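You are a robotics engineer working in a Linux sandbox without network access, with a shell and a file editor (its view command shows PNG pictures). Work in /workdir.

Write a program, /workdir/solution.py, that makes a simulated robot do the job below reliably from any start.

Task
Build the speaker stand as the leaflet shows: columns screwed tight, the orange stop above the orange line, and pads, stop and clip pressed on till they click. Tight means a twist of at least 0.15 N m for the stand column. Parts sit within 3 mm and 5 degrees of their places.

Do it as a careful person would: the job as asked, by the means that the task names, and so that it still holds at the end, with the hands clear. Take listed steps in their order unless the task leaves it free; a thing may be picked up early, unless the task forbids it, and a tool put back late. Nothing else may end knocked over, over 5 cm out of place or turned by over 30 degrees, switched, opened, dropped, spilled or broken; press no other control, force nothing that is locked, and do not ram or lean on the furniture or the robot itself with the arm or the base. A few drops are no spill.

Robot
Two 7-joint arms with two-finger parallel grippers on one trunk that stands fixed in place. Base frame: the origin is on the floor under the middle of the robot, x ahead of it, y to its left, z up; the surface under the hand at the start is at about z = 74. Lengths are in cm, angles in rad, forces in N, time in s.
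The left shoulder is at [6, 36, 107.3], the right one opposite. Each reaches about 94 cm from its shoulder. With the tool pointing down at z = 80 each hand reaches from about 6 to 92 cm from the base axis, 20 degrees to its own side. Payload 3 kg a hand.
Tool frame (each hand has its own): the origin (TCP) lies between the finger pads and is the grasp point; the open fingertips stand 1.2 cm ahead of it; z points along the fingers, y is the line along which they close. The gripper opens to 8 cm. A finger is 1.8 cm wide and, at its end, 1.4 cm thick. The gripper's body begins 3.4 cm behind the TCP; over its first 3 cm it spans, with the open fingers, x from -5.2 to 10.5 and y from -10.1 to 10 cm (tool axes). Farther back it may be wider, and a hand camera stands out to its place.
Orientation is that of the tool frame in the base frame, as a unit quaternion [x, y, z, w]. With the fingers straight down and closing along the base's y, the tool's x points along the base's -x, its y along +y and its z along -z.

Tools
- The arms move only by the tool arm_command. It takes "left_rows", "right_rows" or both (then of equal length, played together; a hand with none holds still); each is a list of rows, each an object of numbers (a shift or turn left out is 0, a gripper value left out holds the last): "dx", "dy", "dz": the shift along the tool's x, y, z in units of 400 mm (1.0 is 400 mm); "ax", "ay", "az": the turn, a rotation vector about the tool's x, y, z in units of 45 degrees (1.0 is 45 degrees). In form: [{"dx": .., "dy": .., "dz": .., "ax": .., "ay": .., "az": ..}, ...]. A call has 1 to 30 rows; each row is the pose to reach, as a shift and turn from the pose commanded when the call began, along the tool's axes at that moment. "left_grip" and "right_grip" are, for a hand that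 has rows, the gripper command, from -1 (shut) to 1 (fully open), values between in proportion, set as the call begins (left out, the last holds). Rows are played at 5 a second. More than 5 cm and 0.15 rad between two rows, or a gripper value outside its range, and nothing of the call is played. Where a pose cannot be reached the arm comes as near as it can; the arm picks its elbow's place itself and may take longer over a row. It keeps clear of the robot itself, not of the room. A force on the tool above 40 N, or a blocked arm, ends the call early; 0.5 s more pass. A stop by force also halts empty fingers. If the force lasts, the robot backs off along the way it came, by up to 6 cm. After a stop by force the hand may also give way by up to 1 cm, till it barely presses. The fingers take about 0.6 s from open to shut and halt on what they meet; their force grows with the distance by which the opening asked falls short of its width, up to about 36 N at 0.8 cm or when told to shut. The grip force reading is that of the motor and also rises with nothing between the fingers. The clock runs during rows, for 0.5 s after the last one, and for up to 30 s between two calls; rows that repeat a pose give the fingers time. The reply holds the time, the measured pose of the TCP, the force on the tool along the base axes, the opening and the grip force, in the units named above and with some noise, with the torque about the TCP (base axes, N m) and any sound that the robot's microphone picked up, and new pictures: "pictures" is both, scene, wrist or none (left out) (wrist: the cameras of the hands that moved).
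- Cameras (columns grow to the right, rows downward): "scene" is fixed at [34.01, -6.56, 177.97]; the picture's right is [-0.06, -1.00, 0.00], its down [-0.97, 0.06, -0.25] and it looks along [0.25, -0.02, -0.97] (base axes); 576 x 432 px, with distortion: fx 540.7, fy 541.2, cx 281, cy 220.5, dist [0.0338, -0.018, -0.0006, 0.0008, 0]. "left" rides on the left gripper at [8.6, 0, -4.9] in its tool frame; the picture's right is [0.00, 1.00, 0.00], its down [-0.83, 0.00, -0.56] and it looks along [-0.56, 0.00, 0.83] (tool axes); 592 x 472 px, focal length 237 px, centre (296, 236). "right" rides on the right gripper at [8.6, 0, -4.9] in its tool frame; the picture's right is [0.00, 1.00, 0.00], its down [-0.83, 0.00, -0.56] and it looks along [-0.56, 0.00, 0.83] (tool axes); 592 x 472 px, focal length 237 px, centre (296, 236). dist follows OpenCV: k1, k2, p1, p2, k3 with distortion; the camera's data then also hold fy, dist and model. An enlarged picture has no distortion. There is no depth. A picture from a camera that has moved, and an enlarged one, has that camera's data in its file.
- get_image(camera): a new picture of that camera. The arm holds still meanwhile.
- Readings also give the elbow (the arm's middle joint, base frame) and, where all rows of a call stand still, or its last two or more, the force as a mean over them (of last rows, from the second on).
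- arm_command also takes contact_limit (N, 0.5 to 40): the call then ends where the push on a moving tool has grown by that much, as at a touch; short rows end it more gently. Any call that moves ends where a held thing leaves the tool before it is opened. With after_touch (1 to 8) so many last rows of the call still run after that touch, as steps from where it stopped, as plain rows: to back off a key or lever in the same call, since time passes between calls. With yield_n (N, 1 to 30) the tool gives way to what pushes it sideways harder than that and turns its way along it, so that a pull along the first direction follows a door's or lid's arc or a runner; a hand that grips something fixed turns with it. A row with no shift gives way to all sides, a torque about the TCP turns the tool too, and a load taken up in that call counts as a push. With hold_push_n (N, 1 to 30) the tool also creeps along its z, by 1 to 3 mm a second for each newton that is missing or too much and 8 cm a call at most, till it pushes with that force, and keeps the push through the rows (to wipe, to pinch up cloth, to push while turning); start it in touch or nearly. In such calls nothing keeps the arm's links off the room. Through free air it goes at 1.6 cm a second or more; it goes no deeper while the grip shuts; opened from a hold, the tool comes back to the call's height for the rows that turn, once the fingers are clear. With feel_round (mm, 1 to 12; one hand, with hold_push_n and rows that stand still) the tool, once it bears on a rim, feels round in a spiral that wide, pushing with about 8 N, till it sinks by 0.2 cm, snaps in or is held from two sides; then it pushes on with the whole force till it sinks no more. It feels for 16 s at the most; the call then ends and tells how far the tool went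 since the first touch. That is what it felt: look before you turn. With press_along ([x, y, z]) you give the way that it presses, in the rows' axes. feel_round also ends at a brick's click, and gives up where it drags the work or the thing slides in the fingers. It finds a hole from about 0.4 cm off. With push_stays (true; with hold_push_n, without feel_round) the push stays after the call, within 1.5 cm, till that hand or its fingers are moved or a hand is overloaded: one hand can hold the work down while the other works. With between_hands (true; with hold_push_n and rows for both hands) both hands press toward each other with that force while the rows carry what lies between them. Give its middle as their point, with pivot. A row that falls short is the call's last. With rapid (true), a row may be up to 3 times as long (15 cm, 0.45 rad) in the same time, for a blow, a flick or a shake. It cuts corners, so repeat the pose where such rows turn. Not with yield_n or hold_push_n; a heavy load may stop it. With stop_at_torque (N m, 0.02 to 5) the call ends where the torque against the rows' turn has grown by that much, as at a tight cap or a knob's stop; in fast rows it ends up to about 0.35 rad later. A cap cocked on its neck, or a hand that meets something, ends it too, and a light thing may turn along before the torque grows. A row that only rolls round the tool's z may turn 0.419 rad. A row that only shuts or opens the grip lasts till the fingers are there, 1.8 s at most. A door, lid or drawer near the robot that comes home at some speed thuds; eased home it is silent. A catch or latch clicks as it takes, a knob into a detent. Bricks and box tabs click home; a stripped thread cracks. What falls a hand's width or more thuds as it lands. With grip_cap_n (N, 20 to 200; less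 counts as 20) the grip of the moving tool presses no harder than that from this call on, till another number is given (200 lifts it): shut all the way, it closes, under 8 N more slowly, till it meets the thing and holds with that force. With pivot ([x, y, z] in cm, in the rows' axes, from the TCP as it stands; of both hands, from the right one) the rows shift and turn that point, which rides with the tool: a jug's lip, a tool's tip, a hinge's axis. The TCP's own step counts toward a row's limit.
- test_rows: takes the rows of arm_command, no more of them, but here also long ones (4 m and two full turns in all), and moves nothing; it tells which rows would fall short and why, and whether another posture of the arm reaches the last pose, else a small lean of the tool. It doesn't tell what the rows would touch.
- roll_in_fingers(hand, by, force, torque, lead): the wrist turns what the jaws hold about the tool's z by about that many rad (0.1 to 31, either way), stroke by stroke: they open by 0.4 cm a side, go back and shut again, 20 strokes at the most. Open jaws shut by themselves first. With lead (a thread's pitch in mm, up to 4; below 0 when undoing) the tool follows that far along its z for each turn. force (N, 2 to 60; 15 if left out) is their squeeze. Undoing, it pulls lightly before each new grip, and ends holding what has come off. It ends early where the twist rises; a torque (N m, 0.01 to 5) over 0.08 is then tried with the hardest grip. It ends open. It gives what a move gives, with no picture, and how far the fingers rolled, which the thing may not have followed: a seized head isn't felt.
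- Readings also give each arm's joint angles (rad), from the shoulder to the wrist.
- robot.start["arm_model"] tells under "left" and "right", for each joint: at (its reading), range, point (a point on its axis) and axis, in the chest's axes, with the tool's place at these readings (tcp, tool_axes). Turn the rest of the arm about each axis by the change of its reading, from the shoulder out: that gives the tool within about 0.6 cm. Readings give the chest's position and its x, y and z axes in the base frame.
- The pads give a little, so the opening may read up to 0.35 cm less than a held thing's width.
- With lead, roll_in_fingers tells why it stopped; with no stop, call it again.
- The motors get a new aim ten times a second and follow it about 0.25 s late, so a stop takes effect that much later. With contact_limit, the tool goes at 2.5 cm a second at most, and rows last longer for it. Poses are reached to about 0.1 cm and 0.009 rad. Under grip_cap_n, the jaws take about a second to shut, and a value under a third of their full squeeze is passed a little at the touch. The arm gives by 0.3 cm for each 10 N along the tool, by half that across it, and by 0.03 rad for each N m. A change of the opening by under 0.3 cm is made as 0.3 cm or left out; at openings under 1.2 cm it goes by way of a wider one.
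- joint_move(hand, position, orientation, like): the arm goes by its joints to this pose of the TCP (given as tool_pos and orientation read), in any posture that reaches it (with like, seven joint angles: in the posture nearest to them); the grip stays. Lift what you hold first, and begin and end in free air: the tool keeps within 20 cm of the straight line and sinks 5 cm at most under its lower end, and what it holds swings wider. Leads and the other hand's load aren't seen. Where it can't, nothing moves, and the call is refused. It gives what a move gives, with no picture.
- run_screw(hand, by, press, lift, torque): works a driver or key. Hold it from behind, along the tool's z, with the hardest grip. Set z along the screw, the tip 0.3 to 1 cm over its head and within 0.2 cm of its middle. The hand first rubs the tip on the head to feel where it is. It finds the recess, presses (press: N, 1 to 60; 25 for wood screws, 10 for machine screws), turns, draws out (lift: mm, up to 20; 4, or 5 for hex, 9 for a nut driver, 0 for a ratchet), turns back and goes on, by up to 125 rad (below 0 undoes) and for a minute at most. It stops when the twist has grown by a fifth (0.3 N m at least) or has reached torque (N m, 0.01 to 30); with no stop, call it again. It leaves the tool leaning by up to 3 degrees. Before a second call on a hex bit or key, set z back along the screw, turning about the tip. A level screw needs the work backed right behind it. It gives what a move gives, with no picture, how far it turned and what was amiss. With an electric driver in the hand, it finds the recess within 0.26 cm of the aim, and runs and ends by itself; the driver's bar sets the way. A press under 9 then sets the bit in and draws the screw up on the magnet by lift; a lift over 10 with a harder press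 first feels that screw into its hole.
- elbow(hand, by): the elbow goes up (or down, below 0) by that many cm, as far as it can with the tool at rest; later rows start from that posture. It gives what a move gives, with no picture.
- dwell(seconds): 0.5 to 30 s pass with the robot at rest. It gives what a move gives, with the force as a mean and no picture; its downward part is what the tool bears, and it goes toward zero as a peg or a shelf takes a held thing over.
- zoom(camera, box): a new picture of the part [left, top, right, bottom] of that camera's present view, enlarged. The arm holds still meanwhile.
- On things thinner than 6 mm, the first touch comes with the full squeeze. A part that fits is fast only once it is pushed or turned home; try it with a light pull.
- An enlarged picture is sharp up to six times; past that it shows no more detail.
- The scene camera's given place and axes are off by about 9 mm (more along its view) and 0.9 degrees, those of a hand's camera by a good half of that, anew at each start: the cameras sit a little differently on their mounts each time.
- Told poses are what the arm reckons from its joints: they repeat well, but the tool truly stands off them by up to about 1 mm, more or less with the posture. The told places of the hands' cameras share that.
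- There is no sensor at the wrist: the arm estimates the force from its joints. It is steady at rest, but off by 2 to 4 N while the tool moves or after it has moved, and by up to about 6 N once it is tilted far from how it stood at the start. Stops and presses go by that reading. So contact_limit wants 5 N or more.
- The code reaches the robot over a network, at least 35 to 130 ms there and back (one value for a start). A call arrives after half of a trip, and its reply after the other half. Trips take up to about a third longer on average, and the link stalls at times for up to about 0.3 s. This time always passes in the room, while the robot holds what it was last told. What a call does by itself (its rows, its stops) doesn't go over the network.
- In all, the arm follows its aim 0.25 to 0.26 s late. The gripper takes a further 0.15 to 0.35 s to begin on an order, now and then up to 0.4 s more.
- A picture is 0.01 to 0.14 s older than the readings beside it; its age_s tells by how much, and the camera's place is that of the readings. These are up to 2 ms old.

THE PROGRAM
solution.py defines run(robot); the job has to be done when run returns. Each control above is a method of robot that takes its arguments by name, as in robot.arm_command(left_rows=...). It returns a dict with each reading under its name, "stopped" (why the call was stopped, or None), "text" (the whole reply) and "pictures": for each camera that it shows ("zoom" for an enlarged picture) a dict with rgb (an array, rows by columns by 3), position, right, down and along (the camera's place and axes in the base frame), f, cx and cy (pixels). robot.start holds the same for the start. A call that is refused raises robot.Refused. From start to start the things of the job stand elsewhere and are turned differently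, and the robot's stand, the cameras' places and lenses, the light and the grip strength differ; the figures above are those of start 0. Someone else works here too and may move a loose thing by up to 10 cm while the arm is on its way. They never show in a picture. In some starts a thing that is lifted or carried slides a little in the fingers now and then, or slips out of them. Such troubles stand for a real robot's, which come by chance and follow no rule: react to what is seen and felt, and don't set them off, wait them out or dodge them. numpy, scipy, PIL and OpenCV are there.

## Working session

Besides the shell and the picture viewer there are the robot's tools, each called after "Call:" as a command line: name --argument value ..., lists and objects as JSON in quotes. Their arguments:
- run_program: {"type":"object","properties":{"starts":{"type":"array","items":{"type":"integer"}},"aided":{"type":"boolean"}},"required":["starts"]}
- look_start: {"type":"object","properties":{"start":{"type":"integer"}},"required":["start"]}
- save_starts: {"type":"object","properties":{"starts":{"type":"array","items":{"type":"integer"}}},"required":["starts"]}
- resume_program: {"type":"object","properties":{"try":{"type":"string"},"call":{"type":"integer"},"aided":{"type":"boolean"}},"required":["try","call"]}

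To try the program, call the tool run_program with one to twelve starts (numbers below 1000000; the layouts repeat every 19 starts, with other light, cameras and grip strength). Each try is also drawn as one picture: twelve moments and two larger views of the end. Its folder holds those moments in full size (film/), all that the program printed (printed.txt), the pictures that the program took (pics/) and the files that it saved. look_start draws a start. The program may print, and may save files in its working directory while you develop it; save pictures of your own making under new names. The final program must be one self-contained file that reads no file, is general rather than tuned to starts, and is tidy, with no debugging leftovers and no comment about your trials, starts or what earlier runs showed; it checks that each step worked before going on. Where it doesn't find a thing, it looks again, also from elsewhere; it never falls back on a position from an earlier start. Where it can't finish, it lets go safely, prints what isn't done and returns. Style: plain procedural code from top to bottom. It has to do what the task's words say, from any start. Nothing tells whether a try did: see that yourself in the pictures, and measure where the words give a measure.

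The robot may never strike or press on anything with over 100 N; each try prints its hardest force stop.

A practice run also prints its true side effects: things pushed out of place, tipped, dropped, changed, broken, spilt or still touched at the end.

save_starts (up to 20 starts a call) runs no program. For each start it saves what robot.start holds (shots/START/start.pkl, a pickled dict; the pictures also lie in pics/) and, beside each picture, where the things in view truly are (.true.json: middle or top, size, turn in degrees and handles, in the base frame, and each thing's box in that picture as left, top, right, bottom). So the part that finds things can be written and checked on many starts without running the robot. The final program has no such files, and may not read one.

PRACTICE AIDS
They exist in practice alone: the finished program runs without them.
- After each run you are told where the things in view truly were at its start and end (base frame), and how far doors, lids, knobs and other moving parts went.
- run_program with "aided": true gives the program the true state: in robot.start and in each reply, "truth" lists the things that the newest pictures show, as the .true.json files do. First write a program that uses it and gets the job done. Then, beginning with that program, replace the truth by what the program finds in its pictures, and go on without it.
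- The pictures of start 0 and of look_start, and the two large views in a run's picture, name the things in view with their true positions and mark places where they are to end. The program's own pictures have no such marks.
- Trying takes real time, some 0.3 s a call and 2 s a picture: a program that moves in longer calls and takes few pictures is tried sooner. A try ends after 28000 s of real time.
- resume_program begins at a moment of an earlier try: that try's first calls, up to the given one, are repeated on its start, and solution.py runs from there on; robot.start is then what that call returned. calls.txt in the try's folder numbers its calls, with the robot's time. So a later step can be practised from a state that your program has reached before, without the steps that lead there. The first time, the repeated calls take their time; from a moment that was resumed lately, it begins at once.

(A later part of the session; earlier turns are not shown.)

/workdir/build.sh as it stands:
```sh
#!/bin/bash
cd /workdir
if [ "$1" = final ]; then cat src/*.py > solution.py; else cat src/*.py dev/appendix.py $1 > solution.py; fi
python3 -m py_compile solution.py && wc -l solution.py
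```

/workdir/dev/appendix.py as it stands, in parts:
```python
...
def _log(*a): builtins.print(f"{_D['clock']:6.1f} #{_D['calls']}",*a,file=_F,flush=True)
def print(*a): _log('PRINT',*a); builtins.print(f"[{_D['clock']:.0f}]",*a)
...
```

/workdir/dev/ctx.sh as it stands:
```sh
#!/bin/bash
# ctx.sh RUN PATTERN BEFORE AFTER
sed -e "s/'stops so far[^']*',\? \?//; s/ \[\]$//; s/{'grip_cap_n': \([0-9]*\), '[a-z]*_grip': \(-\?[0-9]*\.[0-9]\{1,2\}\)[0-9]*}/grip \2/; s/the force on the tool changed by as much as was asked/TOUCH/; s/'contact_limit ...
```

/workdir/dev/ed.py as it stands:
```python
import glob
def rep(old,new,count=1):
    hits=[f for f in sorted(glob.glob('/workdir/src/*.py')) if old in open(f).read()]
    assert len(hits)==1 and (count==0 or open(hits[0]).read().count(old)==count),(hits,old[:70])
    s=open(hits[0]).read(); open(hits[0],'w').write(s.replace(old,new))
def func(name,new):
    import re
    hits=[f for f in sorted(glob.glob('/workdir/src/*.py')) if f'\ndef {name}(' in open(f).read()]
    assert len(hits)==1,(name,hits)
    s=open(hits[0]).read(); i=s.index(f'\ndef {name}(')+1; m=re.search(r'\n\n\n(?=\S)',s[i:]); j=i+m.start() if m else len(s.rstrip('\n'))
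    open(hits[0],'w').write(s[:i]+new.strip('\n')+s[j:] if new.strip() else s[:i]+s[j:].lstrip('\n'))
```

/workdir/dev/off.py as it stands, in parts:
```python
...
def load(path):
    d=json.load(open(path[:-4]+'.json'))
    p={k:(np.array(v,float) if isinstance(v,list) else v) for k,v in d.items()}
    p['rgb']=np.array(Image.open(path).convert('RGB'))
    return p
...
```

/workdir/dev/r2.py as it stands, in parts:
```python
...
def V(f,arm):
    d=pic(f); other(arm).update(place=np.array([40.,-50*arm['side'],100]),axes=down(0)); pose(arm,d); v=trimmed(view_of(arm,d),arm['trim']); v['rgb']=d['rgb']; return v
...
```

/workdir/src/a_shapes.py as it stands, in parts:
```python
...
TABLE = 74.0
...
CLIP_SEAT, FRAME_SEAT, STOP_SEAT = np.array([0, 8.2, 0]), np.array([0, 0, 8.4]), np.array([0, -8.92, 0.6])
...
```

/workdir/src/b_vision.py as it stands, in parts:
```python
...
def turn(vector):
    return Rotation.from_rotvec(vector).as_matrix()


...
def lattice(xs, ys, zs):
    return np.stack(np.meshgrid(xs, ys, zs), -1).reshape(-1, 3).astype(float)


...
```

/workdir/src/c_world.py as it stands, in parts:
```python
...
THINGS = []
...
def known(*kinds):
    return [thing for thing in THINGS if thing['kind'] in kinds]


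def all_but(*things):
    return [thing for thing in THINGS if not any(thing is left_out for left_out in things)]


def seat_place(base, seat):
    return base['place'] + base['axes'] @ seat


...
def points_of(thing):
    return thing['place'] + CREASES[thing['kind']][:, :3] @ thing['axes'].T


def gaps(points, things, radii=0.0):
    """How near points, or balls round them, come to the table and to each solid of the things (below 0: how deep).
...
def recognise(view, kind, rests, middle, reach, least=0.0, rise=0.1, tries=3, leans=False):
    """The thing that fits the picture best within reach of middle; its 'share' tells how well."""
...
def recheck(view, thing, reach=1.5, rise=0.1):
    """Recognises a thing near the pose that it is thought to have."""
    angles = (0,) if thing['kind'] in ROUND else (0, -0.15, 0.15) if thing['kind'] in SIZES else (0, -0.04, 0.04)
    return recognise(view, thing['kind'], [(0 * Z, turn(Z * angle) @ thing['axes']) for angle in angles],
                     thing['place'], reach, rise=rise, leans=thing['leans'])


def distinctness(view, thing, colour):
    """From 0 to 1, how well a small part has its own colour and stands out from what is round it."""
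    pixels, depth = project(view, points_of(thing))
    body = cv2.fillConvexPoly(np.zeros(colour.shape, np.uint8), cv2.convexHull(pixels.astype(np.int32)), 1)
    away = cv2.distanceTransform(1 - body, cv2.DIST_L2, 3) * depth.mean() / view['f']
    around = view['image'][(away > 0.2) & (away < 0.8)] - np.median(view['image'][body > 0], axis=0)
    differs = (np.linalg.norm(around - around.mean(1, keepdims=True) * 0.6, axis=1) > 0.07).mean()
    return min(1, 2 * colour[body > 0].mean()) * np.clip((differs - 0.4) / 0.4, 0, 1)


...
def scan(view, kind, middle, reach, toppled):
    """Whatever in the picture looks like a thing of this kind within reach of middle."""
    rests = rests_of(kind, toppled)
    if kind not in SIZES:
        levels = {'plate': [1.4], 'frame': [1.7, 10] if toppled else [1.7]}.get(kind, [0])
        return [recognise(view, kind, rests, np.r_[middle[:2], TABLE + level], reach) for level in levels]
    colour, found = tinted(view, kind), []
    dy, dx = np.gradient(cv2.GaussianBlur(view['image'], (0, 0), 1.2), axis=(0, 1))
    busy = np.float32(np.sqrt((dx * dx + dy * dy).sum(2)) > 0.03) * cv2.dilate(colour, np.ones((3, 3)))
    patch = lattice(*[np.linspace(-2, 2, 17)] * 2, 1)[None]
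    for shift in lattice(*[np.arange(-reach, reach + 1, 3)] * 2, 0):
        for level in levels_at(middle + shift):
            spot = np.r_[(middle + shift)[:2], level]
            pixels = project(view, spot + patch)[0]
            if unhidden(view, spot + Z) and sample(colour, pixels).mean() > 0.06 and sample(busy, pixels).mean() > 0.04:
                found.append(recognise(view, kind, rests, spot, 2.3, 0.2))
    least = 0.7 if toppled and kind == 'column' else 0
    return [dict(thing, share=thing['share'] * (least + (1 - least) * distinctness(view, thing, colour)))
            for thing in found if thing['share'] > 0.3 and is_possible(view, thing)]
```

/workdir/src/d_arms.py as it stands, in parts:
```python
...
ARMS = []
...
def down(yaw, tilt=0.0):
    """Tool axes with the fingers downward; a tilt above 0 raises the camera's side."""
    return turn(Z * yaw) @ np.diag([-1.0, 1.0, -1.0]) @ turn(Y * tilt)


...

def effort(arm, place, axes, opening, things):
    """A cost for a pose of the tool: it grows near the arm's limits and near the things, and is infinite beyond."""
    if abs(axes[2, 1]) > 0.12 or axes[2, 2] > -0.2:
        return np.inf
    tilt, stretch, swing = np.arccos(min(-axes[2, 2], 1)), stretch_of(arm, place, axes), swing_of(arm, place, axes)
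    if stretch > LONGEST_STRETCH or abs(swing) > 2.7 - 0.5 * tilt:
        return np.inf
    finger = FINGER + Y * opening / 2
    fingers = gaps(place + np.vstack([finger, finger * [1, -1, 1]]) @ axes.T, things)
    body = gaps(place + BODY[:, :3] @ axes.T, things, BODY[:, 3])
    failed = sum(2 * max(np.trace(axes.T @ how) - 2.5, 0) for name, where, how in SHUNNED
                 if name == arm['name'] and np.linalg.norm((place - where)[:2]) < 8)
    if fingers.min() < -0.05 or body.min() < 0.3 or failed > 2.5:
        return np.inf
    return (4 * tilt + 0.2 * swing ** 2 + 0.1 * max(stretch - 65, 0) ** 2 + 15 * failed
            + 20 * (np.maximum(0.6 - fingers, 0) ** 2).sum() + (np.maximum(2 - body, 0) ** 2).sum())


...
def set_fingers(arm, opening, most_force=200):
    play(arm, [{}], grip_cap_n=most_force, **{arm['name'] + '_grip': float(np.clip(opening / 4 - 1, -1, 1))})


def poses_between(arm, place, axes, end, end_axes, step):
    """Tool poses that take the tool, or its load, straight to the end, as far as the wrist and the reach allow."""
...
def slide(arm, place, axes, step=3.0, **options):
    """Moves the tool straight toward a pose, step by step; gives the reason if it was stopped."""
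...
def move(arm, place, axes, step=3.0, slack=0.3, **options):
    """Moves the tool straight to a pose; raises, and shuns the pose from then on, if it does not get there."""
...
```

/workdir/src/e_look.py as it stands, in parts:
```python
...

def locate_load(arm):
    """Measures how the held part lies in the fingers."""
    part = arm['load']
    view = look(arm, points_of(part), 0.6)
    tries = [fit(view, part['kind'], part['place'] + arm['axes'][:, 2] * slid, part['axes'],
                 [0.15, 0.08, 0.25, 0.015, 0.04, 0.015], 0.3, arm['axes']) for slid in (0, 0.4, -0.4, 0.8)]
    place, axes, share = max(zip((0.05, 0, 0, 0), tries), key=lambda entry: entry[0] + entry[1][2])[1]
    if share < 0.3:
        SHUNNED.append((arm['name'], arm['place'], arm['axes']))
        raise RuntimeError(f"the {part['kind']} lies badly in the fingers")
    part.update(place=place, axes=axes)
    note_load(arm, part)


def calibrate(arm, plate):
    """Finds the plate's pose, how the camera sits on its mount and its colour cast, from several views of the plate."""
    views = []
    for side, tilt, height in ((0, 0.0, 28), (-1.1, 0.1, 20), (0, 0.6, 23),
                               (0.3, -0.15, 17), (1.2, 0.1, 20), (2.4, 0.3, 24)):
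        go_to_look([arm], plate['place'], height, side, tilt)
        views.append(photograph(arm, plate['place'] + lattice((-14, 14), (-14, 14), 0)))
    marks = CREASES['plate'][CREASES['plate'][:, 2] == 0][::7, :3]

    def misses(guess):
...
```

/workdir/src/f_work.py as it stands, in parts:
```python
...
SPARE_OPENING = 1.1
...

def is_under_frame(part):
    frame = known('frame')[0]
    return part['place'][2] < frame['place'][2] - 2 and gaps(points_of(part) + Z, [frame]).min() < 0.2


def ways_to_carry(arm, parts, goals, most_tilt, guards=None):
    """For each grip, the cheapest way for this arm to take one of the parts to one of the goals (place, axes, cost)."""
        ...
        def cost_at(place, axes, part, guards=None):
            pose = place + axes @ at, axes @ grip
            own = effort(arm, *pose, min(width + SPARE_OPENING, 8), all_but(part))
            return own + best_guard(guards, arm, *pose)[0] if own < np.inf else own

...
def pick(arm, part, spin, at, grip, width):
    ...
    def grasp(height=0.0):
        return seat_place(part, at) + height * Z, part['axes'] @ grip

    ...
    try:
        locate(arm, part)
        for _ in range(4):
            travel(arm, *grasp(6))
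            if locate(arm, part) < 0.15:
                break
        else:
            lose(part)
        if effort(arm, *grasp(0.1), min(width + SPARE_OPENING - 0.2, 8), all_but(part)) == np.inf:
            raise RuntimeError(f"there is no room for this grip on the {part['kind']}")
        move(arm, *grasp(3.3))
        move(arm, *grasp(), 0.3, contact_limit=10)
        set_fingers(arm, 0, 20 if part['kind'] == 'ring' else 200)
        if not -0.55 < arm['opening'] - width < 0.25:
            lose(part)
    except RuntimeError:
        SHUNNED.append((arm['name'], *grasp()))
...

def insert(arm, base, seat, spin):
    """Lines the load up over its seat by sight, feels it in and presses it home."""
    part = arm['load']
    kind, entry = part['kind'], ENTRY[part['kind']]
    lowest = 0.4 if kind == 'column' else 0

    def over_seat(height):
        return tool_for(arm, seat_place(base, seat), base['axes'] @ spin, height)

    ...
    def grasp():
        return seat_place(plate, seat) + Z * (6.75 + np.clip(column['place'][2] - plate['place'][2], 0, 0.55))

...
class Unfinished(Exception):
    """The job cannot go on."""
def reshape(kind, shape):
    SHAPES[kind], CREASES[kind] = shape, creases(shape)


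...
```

```bash
cd /workdir/dev; cat > e17.py <<'EOF'
from ed import *
rep('''        return [recognise(view, kind, rests, np.r_[middle[:2], TABLE + level], reach) for level in levels]
''','''        found = [recognise(view, kind, rests, np.r_[middle[:2], TABLE + level], reach) for level in levels]
        tilted = [recheck(view, recheck(view, dict(thing, leans=True))) for thing in found if len(levels) > 1]
        return found + [thing for thing in tilted if thing['axes'][2, 2] < np.cos(0.1)]
''')
rep("'frame': [1.7, 10] if toppled else [1.7]}","'frame': [1.7, 5, 10] if toppled else [1.7]}")
rep("def effort(arm, place, axes, opening, things):","def effort(arm, place, axes, opening, things, most_roll=0.12):")
rep("    if abs(axes[2, 1]) > 0.12 or","    if abs(axes[2, 1]) > most_roll or")
rep('''def is_under_frame(part):''','''def grip_effort(arm, part, place, axes, opening):
    """The cost of a pose of the tool at a part; on the frame the hand may roll with it, should it lie tilted."""
    return effort(arm, place, axes, min(opening, 8), all_but(part), 0.6 if part['kind'] == 'frame' else 0.12)


def is_under_frame(part):''')
rep("effort(arm, *pose, min(width + SPARE_OPENING, 8), all_but(part))","grip_effort(arm, part, *pose, width + SPARE_OPENING)")
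rep("effort(arm, *grasp(0.1), min(width + SPARE_OPENING - 0.2, 8), all_but(part))","grip_effort(arm, part, *grasp(0.1), width + SPARE_OPENING - 0.2)")
rep('''def insert(arm, base, seat, spin):''','''def unhook(arm, plate):
    """Shifts the held frame to where it has room to go up, in case it has fallen round a column."""
    points = np.vstack([points_of(arm['load']) + height * Z for height in range(9)])
    shift = max(lattice(*[np.linspace(-1, 1, 9)] * 2, 0),
                key=lambda shift: min(gaps(points + shift, [plate]).min(), 0.6) - 0.05 * np.linalg.norm(shift))
    if shift.any():
        slide(arm, arm['place'] + shift, arm['axes'], 0.3, contact_limit=8)


def insert(arm, base, seat, spin):''')
rep('''        locate_load(arm)
        travel(arm, *over_seat(entry + 3))''','''        locate_load(arm)
        if kind == 'frame':
            unhook(arm, base)
        travel(arm, *over_seat(entry + 3))''')
rep("""Finds the plate's pose, how the camera sits on its mount and its colour cast, from several views of the plate.""","""Finds the plate's pose, how the camera sits on its mount and its colour cast, from views of the plate.""")
EOF
python3 e17.py; awk 'length>120' ../src/*.py; cat > r5.py <<'EOF'
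from r2 import *
fr=known('frame')[0]; fr['seen']=False
for n in (470,495,498,504):
    v=V(f'/workdir/runs/033_start130/pics/{n}_zoom.png',ARMS[1]); t0=time.time()
    R=sorted(scan(v,'frame',np.array([64,-10,75.]),15,True),key=lambda t:-t['share'])
    print(n,[(round(float(t['share']),2),np.round(t['place']+0.7*t['axes'][:,2],1).tolist(),round(np.degrees(np.arccos(t['axes'][2,2])))) for t in R[:3]],round(time.time()-t0))
    if n==470: keep=R[0]
fr.update(keep,seen=True); fr['axes']=fr['axes']@turn(Z*np.pi)
for a in ARMS: a.update(place=np.array([40.,50*a['side'],100]),axes=down(0))
pl=known('plate')[0]
for arm in ARMS:
    for w in ways_to_carry(arm,[fr],[(seat_place(pl,FRAME_SEAT),pl['axes'],0)],0.6): print(round(w[0],1),arm['name'],w[4][0],yt(fr['axes']@w[4][1]))
EOF
python3 r5.py; cat > mk130.py <<'EOF'
import sys,pickle,numpy as np
v=pickle.load(open('/workdir/dev/w130.pkl','rb'))
w=[dict(kind=t['kind'],place=t['place'].tolist(),axes=t['axes'].tolist(),seen=t['seen']) for t in v['world']]
sh={k:[(a,b,np.array(m).tolist(),np.array(h).tolist()) for a,b,m,h in s] for k,s in v['shapes'].items()}
share,steps=float(sys.argv[1]),int(sys.argv[2])
open('/workdir/dev/res.py','w').write(f'''
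_W={w!r}
_SH={sh!r}
_TRIM={v['trim']!r}
_GAINS={v['gains']!r}
_wake=wake
def wake(robot):
    l,r=robot.r.get_image(camera='left'),robot.r.get_image(camera='right')
    s=dict(robot.r.dwell(seconds=0.5)); s['pictures']=dict(left=l['pictures']['left'],right=r['pictures']['right']); robot.start=s
    _wake(robot)
    THINGS[:]=[dict(t,place=np.array(t['place']),axes=np.array(t['axes']),leans=False) for t in _W]
    for k,s in _SH.items(): reshape(k,[(a,b,np.array(m),np.array(h)) for a,b,m,h in s])
    for arm in ARMS: arm['trim']=np.array(_TRIM[arm['name']]); arm['gains']=np.array(_GAINS[arm['name']])
def survey(): pass
_mount=mount
def mount(*a):
    _D['m']=_D.get('m',0)+1
    if 9<_D['m']<=9+{steps}: _mount(*a)
    elif _D['m']>9: raise Unfinished('practice ends here')
_travel=travel
def travel(arm,place,axes):
    import sys
    if arm['load'] and sys._getframe(1).f_code.co_name=='insert' and {share}>0 and not _D.get('dropped'):
        _D['dropped']=True
        start=np.r_[arm['place'][:2],place[2]]; move(arm,start,arm['axes'],slack=5)
        P=poses_between(arm,start,arm['axes'],place,axes,0.5); move(arm,*P[int({share}*(len(P)-1))],slack=5)
        _log('SABOTAGE'); set_fingers(arm,8); set_fingers(arm,0)
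    return _travel(arm,place,axes)
''')
EOF
python3 mk130.py 0 2; cd ..; ./build.sh dev/res.py
```

```text
470 [(0.59, [63.9, -11.9, 77.6], 18), (0.59, [63.9, -11.9, 77.5], 18), (0.48, [63.9, -11.6, 76.5], 8)] 8
495 [(0.57, [63.8, -11.9, 77.5], 18), (0.57, [63.8, -11.8, 77.4], 18), (0.35, [64.0, -11.7, 75.9], 3)] 7
498 [(0.42, [64.8, -4.4, 79.9], 2), (0.37, [65.0, -1.3, 84.4], 2), (0.34, [63.9, -6.0, 76.3], 3)] 7
504 [(0.47, [63.8, -12.1, 78.7], 6), (0.43, [62.4, -13.5, 76.7], 10), (0.39, [63.8, -12.1, 79.2], 1)] 8
7.7 left [-6.75  0.    1.25] yaw 0 tilt 0.02
8.0 left [-6.75  0.    1.25] yaw -180 tilt -0.02
7.0 right [-6.75  0.    1.25] yaw 0 tilt 0.02
7.8 right [-6.75  0.    1.25] yaw -180 tilt -0.02
1451 solution.py
```

```bash
cd /workdir/dev; cat > e18.py <<'EOF'
from ed import *
rep('''        tilted = [recheck(view, recheck(view, dict(thing, leans=True))) for thing in found if len(levels) > 1]
        return found + [thing for thing in tilted if thing['axes'][2, 2] < np.cos(0.1)]
''','''        return found + [tilted(view, thing) for thing in found if kind == 'frame' and toppled]
''')
rep("'frame': [1.7, 5, 10] if toppled else [1.7]}","'frame': [1.7, 10] if toppled else [1.7]}")
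rep('''def distinctness(''','''def tilted(view, frame):
    """The frame as it may have fallen, with one side up on something, near a find that takes it for level."""
    tips = [turn(turn(Z * yaw) @ X * angle) for yaw in np.arange(12) * np.pi / 6 for angle in (0.2, 0.4, 0.6)]
    rests = [(Z * height, tip @ turn(Z * yaw) @ frame['axes'])
             for tip in tips for height in (-4, -2, 0, 2, 4) for yaw in (-0.08, 0, 0.08)]
    found = recheck(view, recognise(view, 'frame', rests, frame['place'], 4, tries=8, leans=True))
    return found if found['axes'][2, 2] < np.cos(0.1) and found['share'] > frame['share'] + 0.05 else frame


def distinctness(''')
rep("return found + [tilted(view, thing) for thing in found if kind == 'frame' and toppled]","return [tilted(view, thing) if kind == 'frame' and toppled else thing for thing in found]")
EOF
python3 e18.py; awk 'length>120' ../src/*.py; python3 r5.py; cd ..; ./build.sh dev/res.py
```

```text
470 [(0.59, [63.9, -11.9, 77.5], 18), (0.34, [62.2, -9.4, 79.6], 14)] 10
495 [(0.57, [63.8, -11.8, 77.4], 18), (0.25, [64.8, -8.2, 84.7], 6)] 10
498 [(0.77, [64.7, -8.6, 75.7], 44), (0.37, [65.0, -1.3, 84.4], 2)] 10
504 [(0.58, [63.9, -11.9, 77.4], 18), (0.39, [62.3, -13.5, 76.6], 8)] 10
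8.0 left [-6.75  0.    1.25] yaw 0 tilt 0.02
8.3 left [-6.75  0.    1.25] yaw -180 tilt -0.02
7.3 right [-6.75  0.    1.25] yaw 0 tilt 0.02
8.1 right [-6.75  0.    1.25] yaw -180 tilt -0.02
1459 solution.py
```

Call:
resume_program --try "033_start130" --call 406 --aided true

```text
start 130: the program ran to its end; ended at 1094 s after 94 calls; force stops 0; side effects: none; picture: runs/034_start130/film.png
truly, at the start (base frame, cm): stand base plate middle [63.8, -6.5, 75.1], turned -83.0 degrees; top frame middle [60.8, -34.0, 76.4], turned 156.0 degrees; damper ring middle [68.9, 29.9, 75.1], turned -90.0 degrees; damper ring middle [68.9, 23.9, 75.1], turned -90.0 degrees; damper ring middle [68.9, 17.9, 75.1], turned -90.0 degrees; damper ring middle [68.8, 11.9, 75.1], turned -90.0 degrees; stand column middle [78.4, 29.9, 79.6], turned -90.0 degrees; cork pad middle [59.9, 30.0, 75.1], turned -90.0 degrees; stand column middle [78.4, 23.9, 79.6], turned -90.0 degrees; cork pad middle [59.9, 24.0, 75.1], turned -90.0 degrees; stand column middle [78.4, 17.9, 79.6], turned -90.0 degrees; cork pad middle [59.9, 18.0, 75.1], turned -90.0 degrees; stand column middle [78.3, 11.9, 79.6], turned -90.0 degrees; cork pad middle [59.8, 12.0, 75.1], turned -90.0 degrees; front stop middle [80.5, -28.8, 75.7], turned -92.0 degrees; cable clip middle [79.1, -38.7, 75.2], turned -145.0 degrees
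truly, at the end (base frame, cm): stand base plate middle [63.8, -6.5, 75.1], turned -83.0 degrees; top frame middle [63.8, -6.5, 84.5], turned -84.0 degrees; damper ring middle [69.3, -12.6, 83.1], turned -85.0 degrees; damper ring middle [59.8, -13.8, 83.1], turned -114.0 degrees; damper ring middle [67.8, 0.8, 83.1], turned -100.0 degrees; damper ring middle [58.2, -0.3, 83.1], turned -117.0 degrees; stand column middle [69.3, -12.6, 79.7], turned -96.0 degrees; cork pad middle [59.9, 30.0, 75.1], turned -90.0 degrees; stand column middle [59.8, -13.7, 79.7], turned -139.0 degrees; cork pad middle [59.9, 24.0, 75.1], turned -90.0 degrees; stand column middle [67.8, 0.8, 79.7], turned -88.0 degrees; cork pad middle [72.7, -12.3, 85.1], turned 156.0 degrees; stand column middle [58.2, -0.3, 79.7], turned -84.0 degrees; cork pad middle [59.8, 12.0, 75.1], turned -90.0 degrees; front stop middle [80.5, -28.8, 75.7], turned -92.0 degrees; cable clip middle [71.9, -5.5, 76.8], turned 96.0 degrees
[968] Trying again: the frame slipped out of the fingers.
[1079] Stopped because practice ends here. Not done: pad, pad, pad, stop.
```

```bash
cd /workdir; cp solution.py dev/last_dev.py; ./build.sh final; r=$(ls -t runs | head -1); dev/ctx.sh $r "." 0 0 175 | head -120
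```

```text
1343 solution.py
   0.0 #0 MOUNT frame [63.9, -6.6, 83.8] real 935 cpu 1
   0.0 #0   plan take the frame 1.1 right [60.9, -34.1, 75.7] yaw 67 tilt -0.01 -> yaw -174 tilt 0.00 w 3.5
 946.2 #1. l 4  [58.19, -0.33, 100.04] yaw -84 tilt -0.01 F [1.4, -0.7, 0.5] o 3.74 
 950.3 #2. l 18  [40.01, 49.99, 100.04] yaw -0 tilt 0.00 F [1.8, -1.4, 1.0] o 3.74 
 952.9 #3. r 10  [54.6, -31.35, 99.96] yaw 67 tilt -0.01 F [-0.6, 0.9, 0.9] o 4.05 
 954.8 #4. r 6  [54.63, -31.47, 82.6] yaw 67 tilt -0.01 F [0.4, 0.8, 1.5] o 4.05 
 955.8 #5. r 1 grip 0.14 [54.62, -31.47, 82.61] yaw 67 tilt -0.01 F [0.2, 0.9, 1.4] o 4.64 
 955.8 #6    see frame v0 share 0.72 moved [-0.01, -0.05, 0.03] err [0.05, -0.16, -0.0] dyaw 0.5 tilt 3.4/3
 956.7 #7. r 1  [54.65, -31.42, 82.58] yaw 67 tilt -0.02 F [0.2, 0.4, 2.1] o 4.64 
 956.7 #8    see frame v1 share 0.72 moved [-0.02, 0.0, 0.02] err [0.03, -0.15, 0.01] dyaw 0.4 tilt 3.4/3
 957.7 #9. r 1  [54.68, -31.43, 79.97] yaw 66 tilt -0.03 F [1.0, 0.9, 1.3] o 4.64 
 960.6 #10. r 12 {cl: 10} [54.62, -31.47, 76.48] yaw 66 tilt -0.02 F [0.1, 0.3, 2.9] o 4.64 
 961.8 #11. r 1 grip -1.0 [54.62, -31.47, 76.48] yaw 66 tilt -0.02 F [0.3, -0.7, 4.1] o 3.48 
 962.7 #12. r 2  [54.58, -31.56, 78.97] yaw 66 tilt -0.02 F [1.6, 0.4, -2.4] o 3.48 
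 962.7 #13    held frame v2 shares [0.67, 0.65, 0.31, 0.3] moved [0.05, -0.04, -0.01] offset [0.02, -6.79, 1.12] err [0.01, -0.18, 0.03] dyaw 0.4 tilt 2.7/3
 964.4 #14. r 4  [54.49, -31.48, 89.0] yaw 66 tilt -0.01 F [-0.5, -0.1, -2.9] o 3.48 
 968.0 #15. r 17  [62.81, -16.13, 88.98] yaw 174 tilt -0.00 F [0.4, -0.3, 0.6] o 0.64 ['the held thing left the tool']
 968.0 #15 PRINT Trying again: the frame slipped out of the fingers.
 969.2 #16. r 1 grip -0.56 [62.81, -16.15, 88.98] yaw 174 tilt -0.00 F [0.7, 0.2, 0.8] o 1.69 
 970.7 #17. r 5  [62.73, -16.16, 94.93] yaw 174 tilt -0.00 F [1.4, -0.7, -0.2] o 1.69 
 972.2 #18. r 3  [62.75, -16.18, 101.42] yaw 174 tilt -0.00 F [0.9, 0.9, 0.9] o 1.69 
 977.2 #19. r 22  [61.13, -10.14, 101.28] yaw 25 tilt 0.15 F [-0.1, 0.0, 0.2] o 1.69 
 978.7 #20. r 1 grip 1.0 [61.14, -10.12, 101.26] yaw 25 tilt 0.15 F [-0.4, 0.2, 0.1] o 7.94 
 978.7 #21    see frame v3 share 0.33 moved [-0.0, -0.0, 0.01] err [-0.25, 2.1, -6.21] dyaw 178.3 tilt 36.1/0
 978.7 #21    see frame v4 share 0.61 moved [-0.0, -0.0, -0.0] err [0.08, -0.13, 0.01] dyaw 179.7 tilt 0.2/0
 978.7 #21   scan frame v5 n=2 0.61 [63.7, -10.3, 83.8] err [0.08, -0.13, 0.02] dyaw 179.7 tilt 0.2/0 | 0.28 [63.6, -7.1, 75.7] err [0.02, 3.08, -8.14] dyaw 179.6 tilt 3.6/0
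 978.7 #21    see frame v6 share 0.26 moved [0.34, -0.89, 0.06] err [0.29, -0.11, 4.19] dyaw -0.8 tilt 3.8/0
 978.7 #22    pegs v7 0.10
 978.7 #23    pegs v8 0.80
 978.7 #23   plan take the frame 0.5 right [63.7, -10.3, 83.8] yaw -6 tilt 0.00 -> yaw 6 tilt 0.00 w 3.5
 991.6 #24. r 6  [63.01, -17.04, 101.28] yaw -6 tilt 0.00 F [0.7, 0.8, 1.3] o 7.94 
 993.0 #25. r 4  [62.89, -17.01, 91.1] yaw -6 tilt 0.01 F [1.7, 0.7, 1.9] o 7.94 
 994.4 #26. r 1 grip 0.14 [62.9, -17.02, 91.09] yaw -7 tilt 0.01 F [1.7, 0.4, 1.8] o 4.55 
 994.4 #27    see frame v9 share 0.68 moved [-0.03, 0.0, -0.02] err [0.05, -0.13, 0.0] dyaw -0.4 tilt 0.1/0
 995.3 #28. r 1  [62.88, -17.04, 91.0] yaw -7 tilt -0.01 F [1.7, -0.1, 1.8] o 4.55 
 995.3 #29    see frame v10 share 0.66 moved [0.0, 0.01, -0.02] err [0.05, -0.12, -0.02] dyaw -0.4 tilt 0.1/0
 996.4 #30. r 1  [62.89, -17.08, 88.27] yaw -6 tilt 0.01 F [0.3, -0.9, 2.1] o 4.55 
 999.2 #31. r 11 {cl: 10} [62.95, -17.02, 85.05] yaw -7 tilt 0.01 F [0.0, 2.9, 3.0] o 4.55 
1000.3 #32. r 1 grip -1.0 [62.92, -17.04, 85.06] yaw -7 tilt 0.00 F [0.3, 1.3, 3.7] o 3.45 
1001.3 #33. r 2  [62.9, -17.03, 87.57] yaw -7 tilt 0.00 F [0.5, 0.0, -2.7] o 3.45 
1001.3 #34    held frame v11 shares [0.66, 0.66, 0.46, 0.21] moved [0.04, -0.09, -0.04] offset [0.1, 6.68, 1.23] err [0.07, -0.09, 0.01] dyaw -0.4 tilt 0.1/0
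1002.7 #35. r 1  [62.94, -17.01, 89.0] yaw -7 tilt 0.00 F [0.4, 1.1, -3.3] o 3.45 
1003.8 #36. r 2  [64.62, -13.21, 89.07] yaw 6 tilt -0.00 F [1.9, -0.7, -1.9] o 3.45 
1003.8 #37    see plate v12 share 0.62 moved [-0.11, 0.01, 0.06] err [-0.05, -0.07, 0.04] dyaw -0.5 tilt 0.4/0
1004.9 #38. r 1  [64.57, -13.2, 87.21] yaw 6 tilt -0.00 F [0.7, 0.8, -2.5] o 3.45 
1004.9 #39    held frame v13 shares [0.6, 0.6, 0.27, 0.19] moved [0.02, -0.02, 0.1] offset [0.12, 6.66, 1.33] err [0.02, -0.1, 0.01] dyaw -0.5 tilt 0.7/1
1004.9 #40    see plate v14 share 0.63 moved [0.01, -0.05, 0.04] err [-0.04, -0.12, 0.08] dyaw -0.3 tilt 0.6/0
1006.3 #41. r 2  [64.68, -13.05, 86.63] yaw 6 tilt 0.00 F [-0.1, 1.4, -1.8] o 3.45 
1007.1 #42. r 1  [64.61, -13.16, 86.73] yaw 7 tilt -0.00 F [0.9, -0.2, -1.7] o 3.45 
1007.8 #43. r 1  [64.66, -13.09, 86.61] yaw 6 tilt 0.00 F [1.4, -0.2, -1.9] o 3.45 
1010.2 #44. r 9 {cl: 6} [64.61, -13.15, 85.27] yaw 6 tilt 0.00 F [-0.3, -1.0, -1.6] o 3.45 
1010.2 #44    seat frame [0.03, -0.02, 0.0] tilt 0.2 
1010.2 #45    held frame v15 shares [0.62, 0.43, 0.62, 0.21] moved [-0.03, -0.0, -0.09] offset [0.09, 6.65, 1.25] err [-0.02, -0.05, -0.03] dyaw -0.5 tilt 0.4/0
1010.2 #46    see plate v16 share 0.63 moved [-0.0, 0.07, -0.06] err [-0.04, -0.05, 0.02] dyaw -0.6 tilt 0.3/0
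1010.2 #46    seat frame [0.05, 0.02, 0.15] tilt 0.2 
1011.8 #47. r 1 grip 0.13 [64.62, -13.1, 85.32] yaw 7 tilt 0.00 F [0.9, -0.6, 1.0] o 4.55 
1013.4 #48. r 5  [64.56, -13.11, 91.29] yaw 7 tilt 0.00 F [1.5, 0.8, -0.1] o 4.55 
1013.4 #49    see plate v17 share 0.60 moved [0.02, 0.02, -0.08] err [-0.02, -0.03, -0.05] dyaw -0.6 tilt 0.4/0
1013.4 #50    see frame v18 share 0.69 moved [-0.06, 0.04, -0.19] err [0.03, -0.12, -0.02] dyaw -0.3 tilt 0.0/0
1013.4 #50    seat frame [0.04, -0.02, 0.04] tilt 0.5 
1013.4 #50    seat frame [0.04, -0.02, 0.04] tilt 0.5 
1013.4 #50 DONE frame
1013.4 #50 MOUNT pad [72.8, -12.3, 84.4] real 1013 cpu 15
1013.4 #50   plan take the pad 10.6 right [59.9, 17.9, 74.4] yaw 120 tilt -0.00 -> yaw 7 tilt -0.00 w 3.0
1021.3 #51. r 16  [59.95, 17.98, 91.25] yaw 120 tilt 0.00 F [-0.1, -1.6, 1.5] o 4.55 
1022.7 #52. r 4  [59.88, 17.96, 82.01] yaw 120 tilt -0.00 F [-0.5, -0.3, 1.4] o 4.55 
1023.6 #53. r 1 grip 0.02 [59.86, 17.97, 81.97] yaw 120 tilt -0.00 F [-0.4, -0.1, 1.2] o 4.07 
1023.6 #54    see pad v19 share 0.73 moved [-0.01, -0.07, -0.01] err [-0.03, -0.13, -0.01] tilt 0.3/0
1024.5 #55. r 1  [59.86, 17.81, 81.97] yaw 120 tilt -0.01 F [0.2, 0.3, 0.6] o 4.07 
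1024.5 #56    see pad v20 share 0.73 moved [0.04, -0.0, -0.02] err [0.02, -0.13, -0.03] tilt 0.5/0
1025.3 #57. r 1  [59.96, 17.91, 79.27] yaw 120 tilt -0.01 F [1.0, 0.2, 1.0] o 4.07 
1028.3 #58. r 12 {cl: 10} [59.92, 17.82, 75.81] yaw 120 tilt -0.01 F [0.7, -0.2, 2.3] o 4.07 
1029.4 #59. r 1 grip -1.0 [59.92, 17.82, 75.79] yaw 120 tilt -0.01 F [0.8, 0.1, 2.6] o 2.86 
1030.4 #60. r 2  [59.91, 17.79, 78.29] yaw 120 tilt -0.01 F [1.3, 0.9, 0.7] o 2.86 
1030.4 #61    held pad v21 shares [0.7, 0.71, 0.45, 0.19] moved [-0.12, 0.08, 0.08] offset [-0.15, 0.06, 1.5] err [-0.02, -0.01, -0.11] tilt 1.5/0
1031.9 #62. r 4  [59.92, 17.87, 89.62] yaw 120 tilt -0.01 F [0.9, 0.4, -0.1] o 2.86 
1035.7 #63. r 16  [72.64, -12.4, 89.77] yaw 7 tilt 0.02 F [0.9, 0.6, -0.4] o 2.86 
1035.7 #64    see frame v22 share 0.72 moved [-0.02, 0.01, 0.04] err [0.0, -0.11, 0.03] dyaw -0.3 tilt 0.1/0
1035.7 #64   plan hold the frame 6.4
1037.5 #65. l 1 grip -1.0 [40.04, 49.94, 100.04] yaw -0 tilt 0.00 F [1.0, 0.4, 0.6] o 0.0 
1041.9 #66. l 19  [56.66, -3.62, 100.04] yaw -57 tilt -0.50 F [0.2, 1.4, 1.2] o 0.0 
1043.3 #67. l 4  [56.53, -3.73, 89.19] yaw -57 tilt -0.50 F [1.0, 0.5, 1.2] o 0.0 
1044.4 #68. l 3  [56.57, -3.72, 86.83] yaw -57 tilt -0.50 F [0.9, 0.6, 1.8] o 0.0 
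1046.0 #69. l 5 {cl: 8} [56.64, -3.61, 86.22] yaw -57 tilt -0.50 F [0.0, 0.0, 1.5] o 0.0 
1046.7 #70. r 1  [72.54, -12.25, 87.62] yaw 7 tilt 0.01 F [0.2, -0.6, 3.0] o 2.86 
1046.7 #71    held pad v23 shares [0.72, 0.68, 0.71, 0.23] moved [-0.1, -0.13, -0.07] offset [-0.25, -0.07, 1.42] err [0.1, -0.09, -0.11] tilt 2.2/1
1046.7 #72    see frame v24 share 0.67 moved [0.01, -0.0, -0.02] err [0.01, -0.11, 0.01] dyaw -0.3 tilt 0.0/0
1048.0 #73. r 2  [72.55, -12.23, 87.05] yaw 6 tilt -0.03 F [-0.4, 0.5, 1.9] o 2.86 
1048.8 #74. r 1  [72.4, -12.26, 86.91] yaw 6 tilt -0.03 F [0.5, 0.1, 2.3] o 2.86 
1049.5 #75. r 1  [72.48, -12.18, 86.91] yaw 7 tilt -0.03 F [0.6, -0.5, 2.3] o 2.86 
1051.9 #76. r 8 {cl: 6} [72.5, -12.22, 85.93] yaw 7 tilt -0.02 F [1.9, 0.4, 4.2] o 2.86 ['TOUCH']
1069.1 #77. r 5 {push: 30, 'feel_round': 4} [72.53, -12.39, 85.9] yaw 6 tilt -0.03 F [3.9, 5.4, 7.4] o 2.86 ['went: [-0.01, -0.2, 0.0]']
1069.1 #77    seat pad [0.18, 0.05, 0.08] tilt 0.2 
1072.0 #78. r 12 {push: 30} [72.63, -12.35, 85.71] yaw 6 tilt -0.04 F [-1.5, 2.4, 29.2] o 2.86 ['heard: snap']
1075.0 #79. r 12 {push: 2} [72.55, -12.39, 85.77] yaw 6 tilt -0.03 F [6.6, 7.0, 2.3] o 2.86 
1076.6 #80. r 1 grip -0.01 [72.55, -12.37, 85.78] yaw 6 tilt -0.03 F [0.6, 0.5, 0.2] o 3.96 
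1078.3 #81. r 5  [72.38, -12.76, 91.59] yaw 6 tilt -0.02 F [0.5, -0.1, 1.4] o 3.96 
1079.4 #82. l 3  [56.63, -3.62, 90.17] yaw -57 tilt -0.50 F [1.1, 1.4, -0.8] o 0.0 
1079.4 #83    see frame v25 share 0.59 moved [0.02, -0.09, 0.02] err [-0.07, -0.1, 0.03] dyaw 0.1 tilt 0.2/0
1079.4 #84    see pad v26 share 0.80 moved [-0.0, -0.19, -0.04] err [0.05, -0.14, -0.04] tilt 0.3/0
1079.4 #84    seat pad [-0.0, 0.04, -0.09] tilt 0.4 
1079.4 #84    seat pad [-0.0, 0.04, -0.09] tilt 0.4 
1079.4 #84 DONE pad
1079.4 #84 PRINT Stopped because practice ends here. Not done: pad, pad, pad, stop.
1081.3 #85. l 5  [56.61, -3.59, 96.21] yaw -57 tilt -0.50 F [2.7, 1.0, -0.8] o 0.0 
1082.5 #86. r 1 grip 0.26 [72.38, -12.74, 91.59] yaw 6 tilt -0.02 F [0.5, -0.1, 1.2] o 5.06 
1084.1 #87. r 5  [72.35, -12.78, 97.63] yaw 6 tilt -0.02 F [0.2, 2.3, -0.3] o 5.06 
1085.0 #88. l 2  [56.56, -3.59, 99.96] yaw -57 tilt -0.50 F [1.9, 1.0, -0.2] o 0.0 
1089.4 #89. l 19  [40.06, 50.01, 100.01] yaw 0 tilt -0.00 F [0.7, -1.1, -0.4] o 0.0 
1090.3 #90. r 1  [72.39, -12.75, 99.98] yaw 6 tilt -0.02 F [-0.6, 0.5, 2.0] o 5.06 
1094.3 #91. r 17  [39.82, -49.9, 99.85] yaw 0 tilt -0.01 F [1.2, 0.3, 2.3] o 5.06 
1094.3 #91 END real 1188 cpu 21
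```

```bash
cd /workdir; ls; grep -n "def tilted" -A48 src/c_world.py; cat dev/r5.py
```

```text
__pycache__
build.sh
dev
mont.py
old
pics
runs
shots
solution.py
src
start0
128:def tilted(view, frame):
129-    """The frame as it may have fallen, with one side up on something, near a find that takes it for level."""
130-    tips = [turn(turn(Z * yaw) @ X * angle) for yaw in np.arange(12) * np.pi / 6 for angle in (0.2, 0.4, 0.6)]
131-    rests = [(Z * height, tip @ turn(Z * yaw) @ frame['axes'])
132-             for tip in tips for height in (-4, -2, 0, 2, 4) for yaw in (-0.08, 0, 0.08)]
133-    found = recheck(view, recognise(view, 'frame', rests, frame['place'], 4, tries=8, leans=True))
134-    return found if found['axes'][2, 2] < np.cos(0.1) and found['share'] > frame['share'] + 0.05 else frame
135-
136-
137-def distinctness(view, thing, colour):
138-    """From 0 to 1, how well a small part has its own colour and stands out from what is round it."""
139-    pixels, depth = project(view, points_of(thing))
140-    body = cv2.fillConvexPoly(np.zeros(colour.shape, np.uint8), cv2.convexHull(pixels.astype(np.int32)), 1)
141-    away = cv2.distanceTransform(1 - body, cv2.DIST_L2, 3) * depth.mean() / view['f']
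142-    around = view['image'][(away > 0.2) & (away < 0.8)] - np.median(view['image'][body > 0], axis=0)
143-    differs = (np.linalg.norm(around - around.mean(1, keepdims=True) * 0.6, axis=1) > 0.07).mean()
144-    return min(1, 2 * colour[body > 0].mean()) * np.clip((differs - 0.4) / 0.4, 0, 1)
145-
146-
147-def is_possible(view, thing):
148-    """Whether a small part could be there: not within what is built, nor in the leaflet's pictures."""
149-    core = middle_of(thing) + np.outer((-0.4, 0, 0.4), thing['axes'][:, 2])
150-    leaflet = known('leaflet')[0]
151-    local = (np.vstack([points_of(thing), view['eye']]) - leaflet['place']) @ leaflet['axes']
152-    return (gaps(core, known('plate', 'frame')).min() > -0.45
153-            and blocked(SHAPES['leaflet'], local[:-1], local[-1], 0).mean() < 0.1)
154-
155-
156-def scan(view, kind, middle, reach, toppled):
157-    """Whatever in the picture looks like a thing of this kind within reach of middle."""
158-    rests = rests_of(kind, toppled)
159-    if kind not in SIZES:
160-        levels = {'plate': [1.4], 'frame': [1.7, 10] if toppled else [1.7]}.get(kind, [0])
161-        found = [recognise(view, kind, rests, np.r_[middle[:2], TABLE + level], reach) for level in levels]
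162-        return [tilted(view, thing) if kind == 'frame' and toppled else thing for thing in found]
163-    colour, found = tinted(view, kind), []
164-    dy, dx = np.gradient(cv2.GaussianBlur(view['image'], (0, 0), 1.2), axis=(0, 1))
165-    busy = np.float32(np.sqrt((dx * dx + dy * dy).sum(2)) > 0.03) * cv2.dilate(colour, np.ones((3, 3)))
166-    patch = lattice(*[np.linspace(-2, 2, 17)] * 2, 1)[None]
167-    for shift in lattice(*[np.arange(-reach, reach + 1, 3)] * 2, 0):
168-        for level in levels_at(middle + shift):
169-            spot = np.r_[(middle + shift)[:2], level]
170-            pixels = project(view, spot + patch)[0]
171-            if unhidden(view, spot + Z) and sample(colour, pixels).mean() > 0.06 and sample(busy, pixels).mean() > 0.04:
172-                found.append(recognise(view, kind, rests, spot, 2.3, 0.2))
173-    least = 0.7 if toppled and kind == 'column' else 0
174-    return [dict(thing, share=thing['share'] * (least + (1 - least) * distinctness(view, thing, colour)))
175-            for thing in found if thing['share'] > 0.3 and is_possible(view, thing)]
from r2 import *
fr=known('frame')[0]; fr['seen']=False
for n in (470,495,498,504):
    v=V(f'/workdir/runs/033_start130/pics/{n}_zoom.png',ARMS[1]); t0=time.time()
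    R=sorted(scan(v,'frame',np.array([64,-10,75.]),15,True),key=lambda t:-t['share'])
    print(n,[(round(float(t['share']),2),np.round(t['place']+0.7*t['axes'][:,2],1).tolist(),round(np.degrees(np.arccos(t['axes'][2,2])))) for t in R[:3]],round(time.time()-t0))
    if n==470: keep=R[0]
fr.update(keep,seen=True); fr['axes']=fr['axes']@turn(Z*np.pi)
for a in ARMS: a.update(place=np.array([40.,50*a['side'],100]),axes=down(0))
pl=known('plate')[0]
for arm in ARMS:
    for w in ways_to_carry(arm,[fr],[(seat_place(pl,FRAME_SEAT),pl['axes'],0)],0.6): print(round(w[0],1),arm['name'],w[4][0],yt(fr['axes']@w[4][1]))
```

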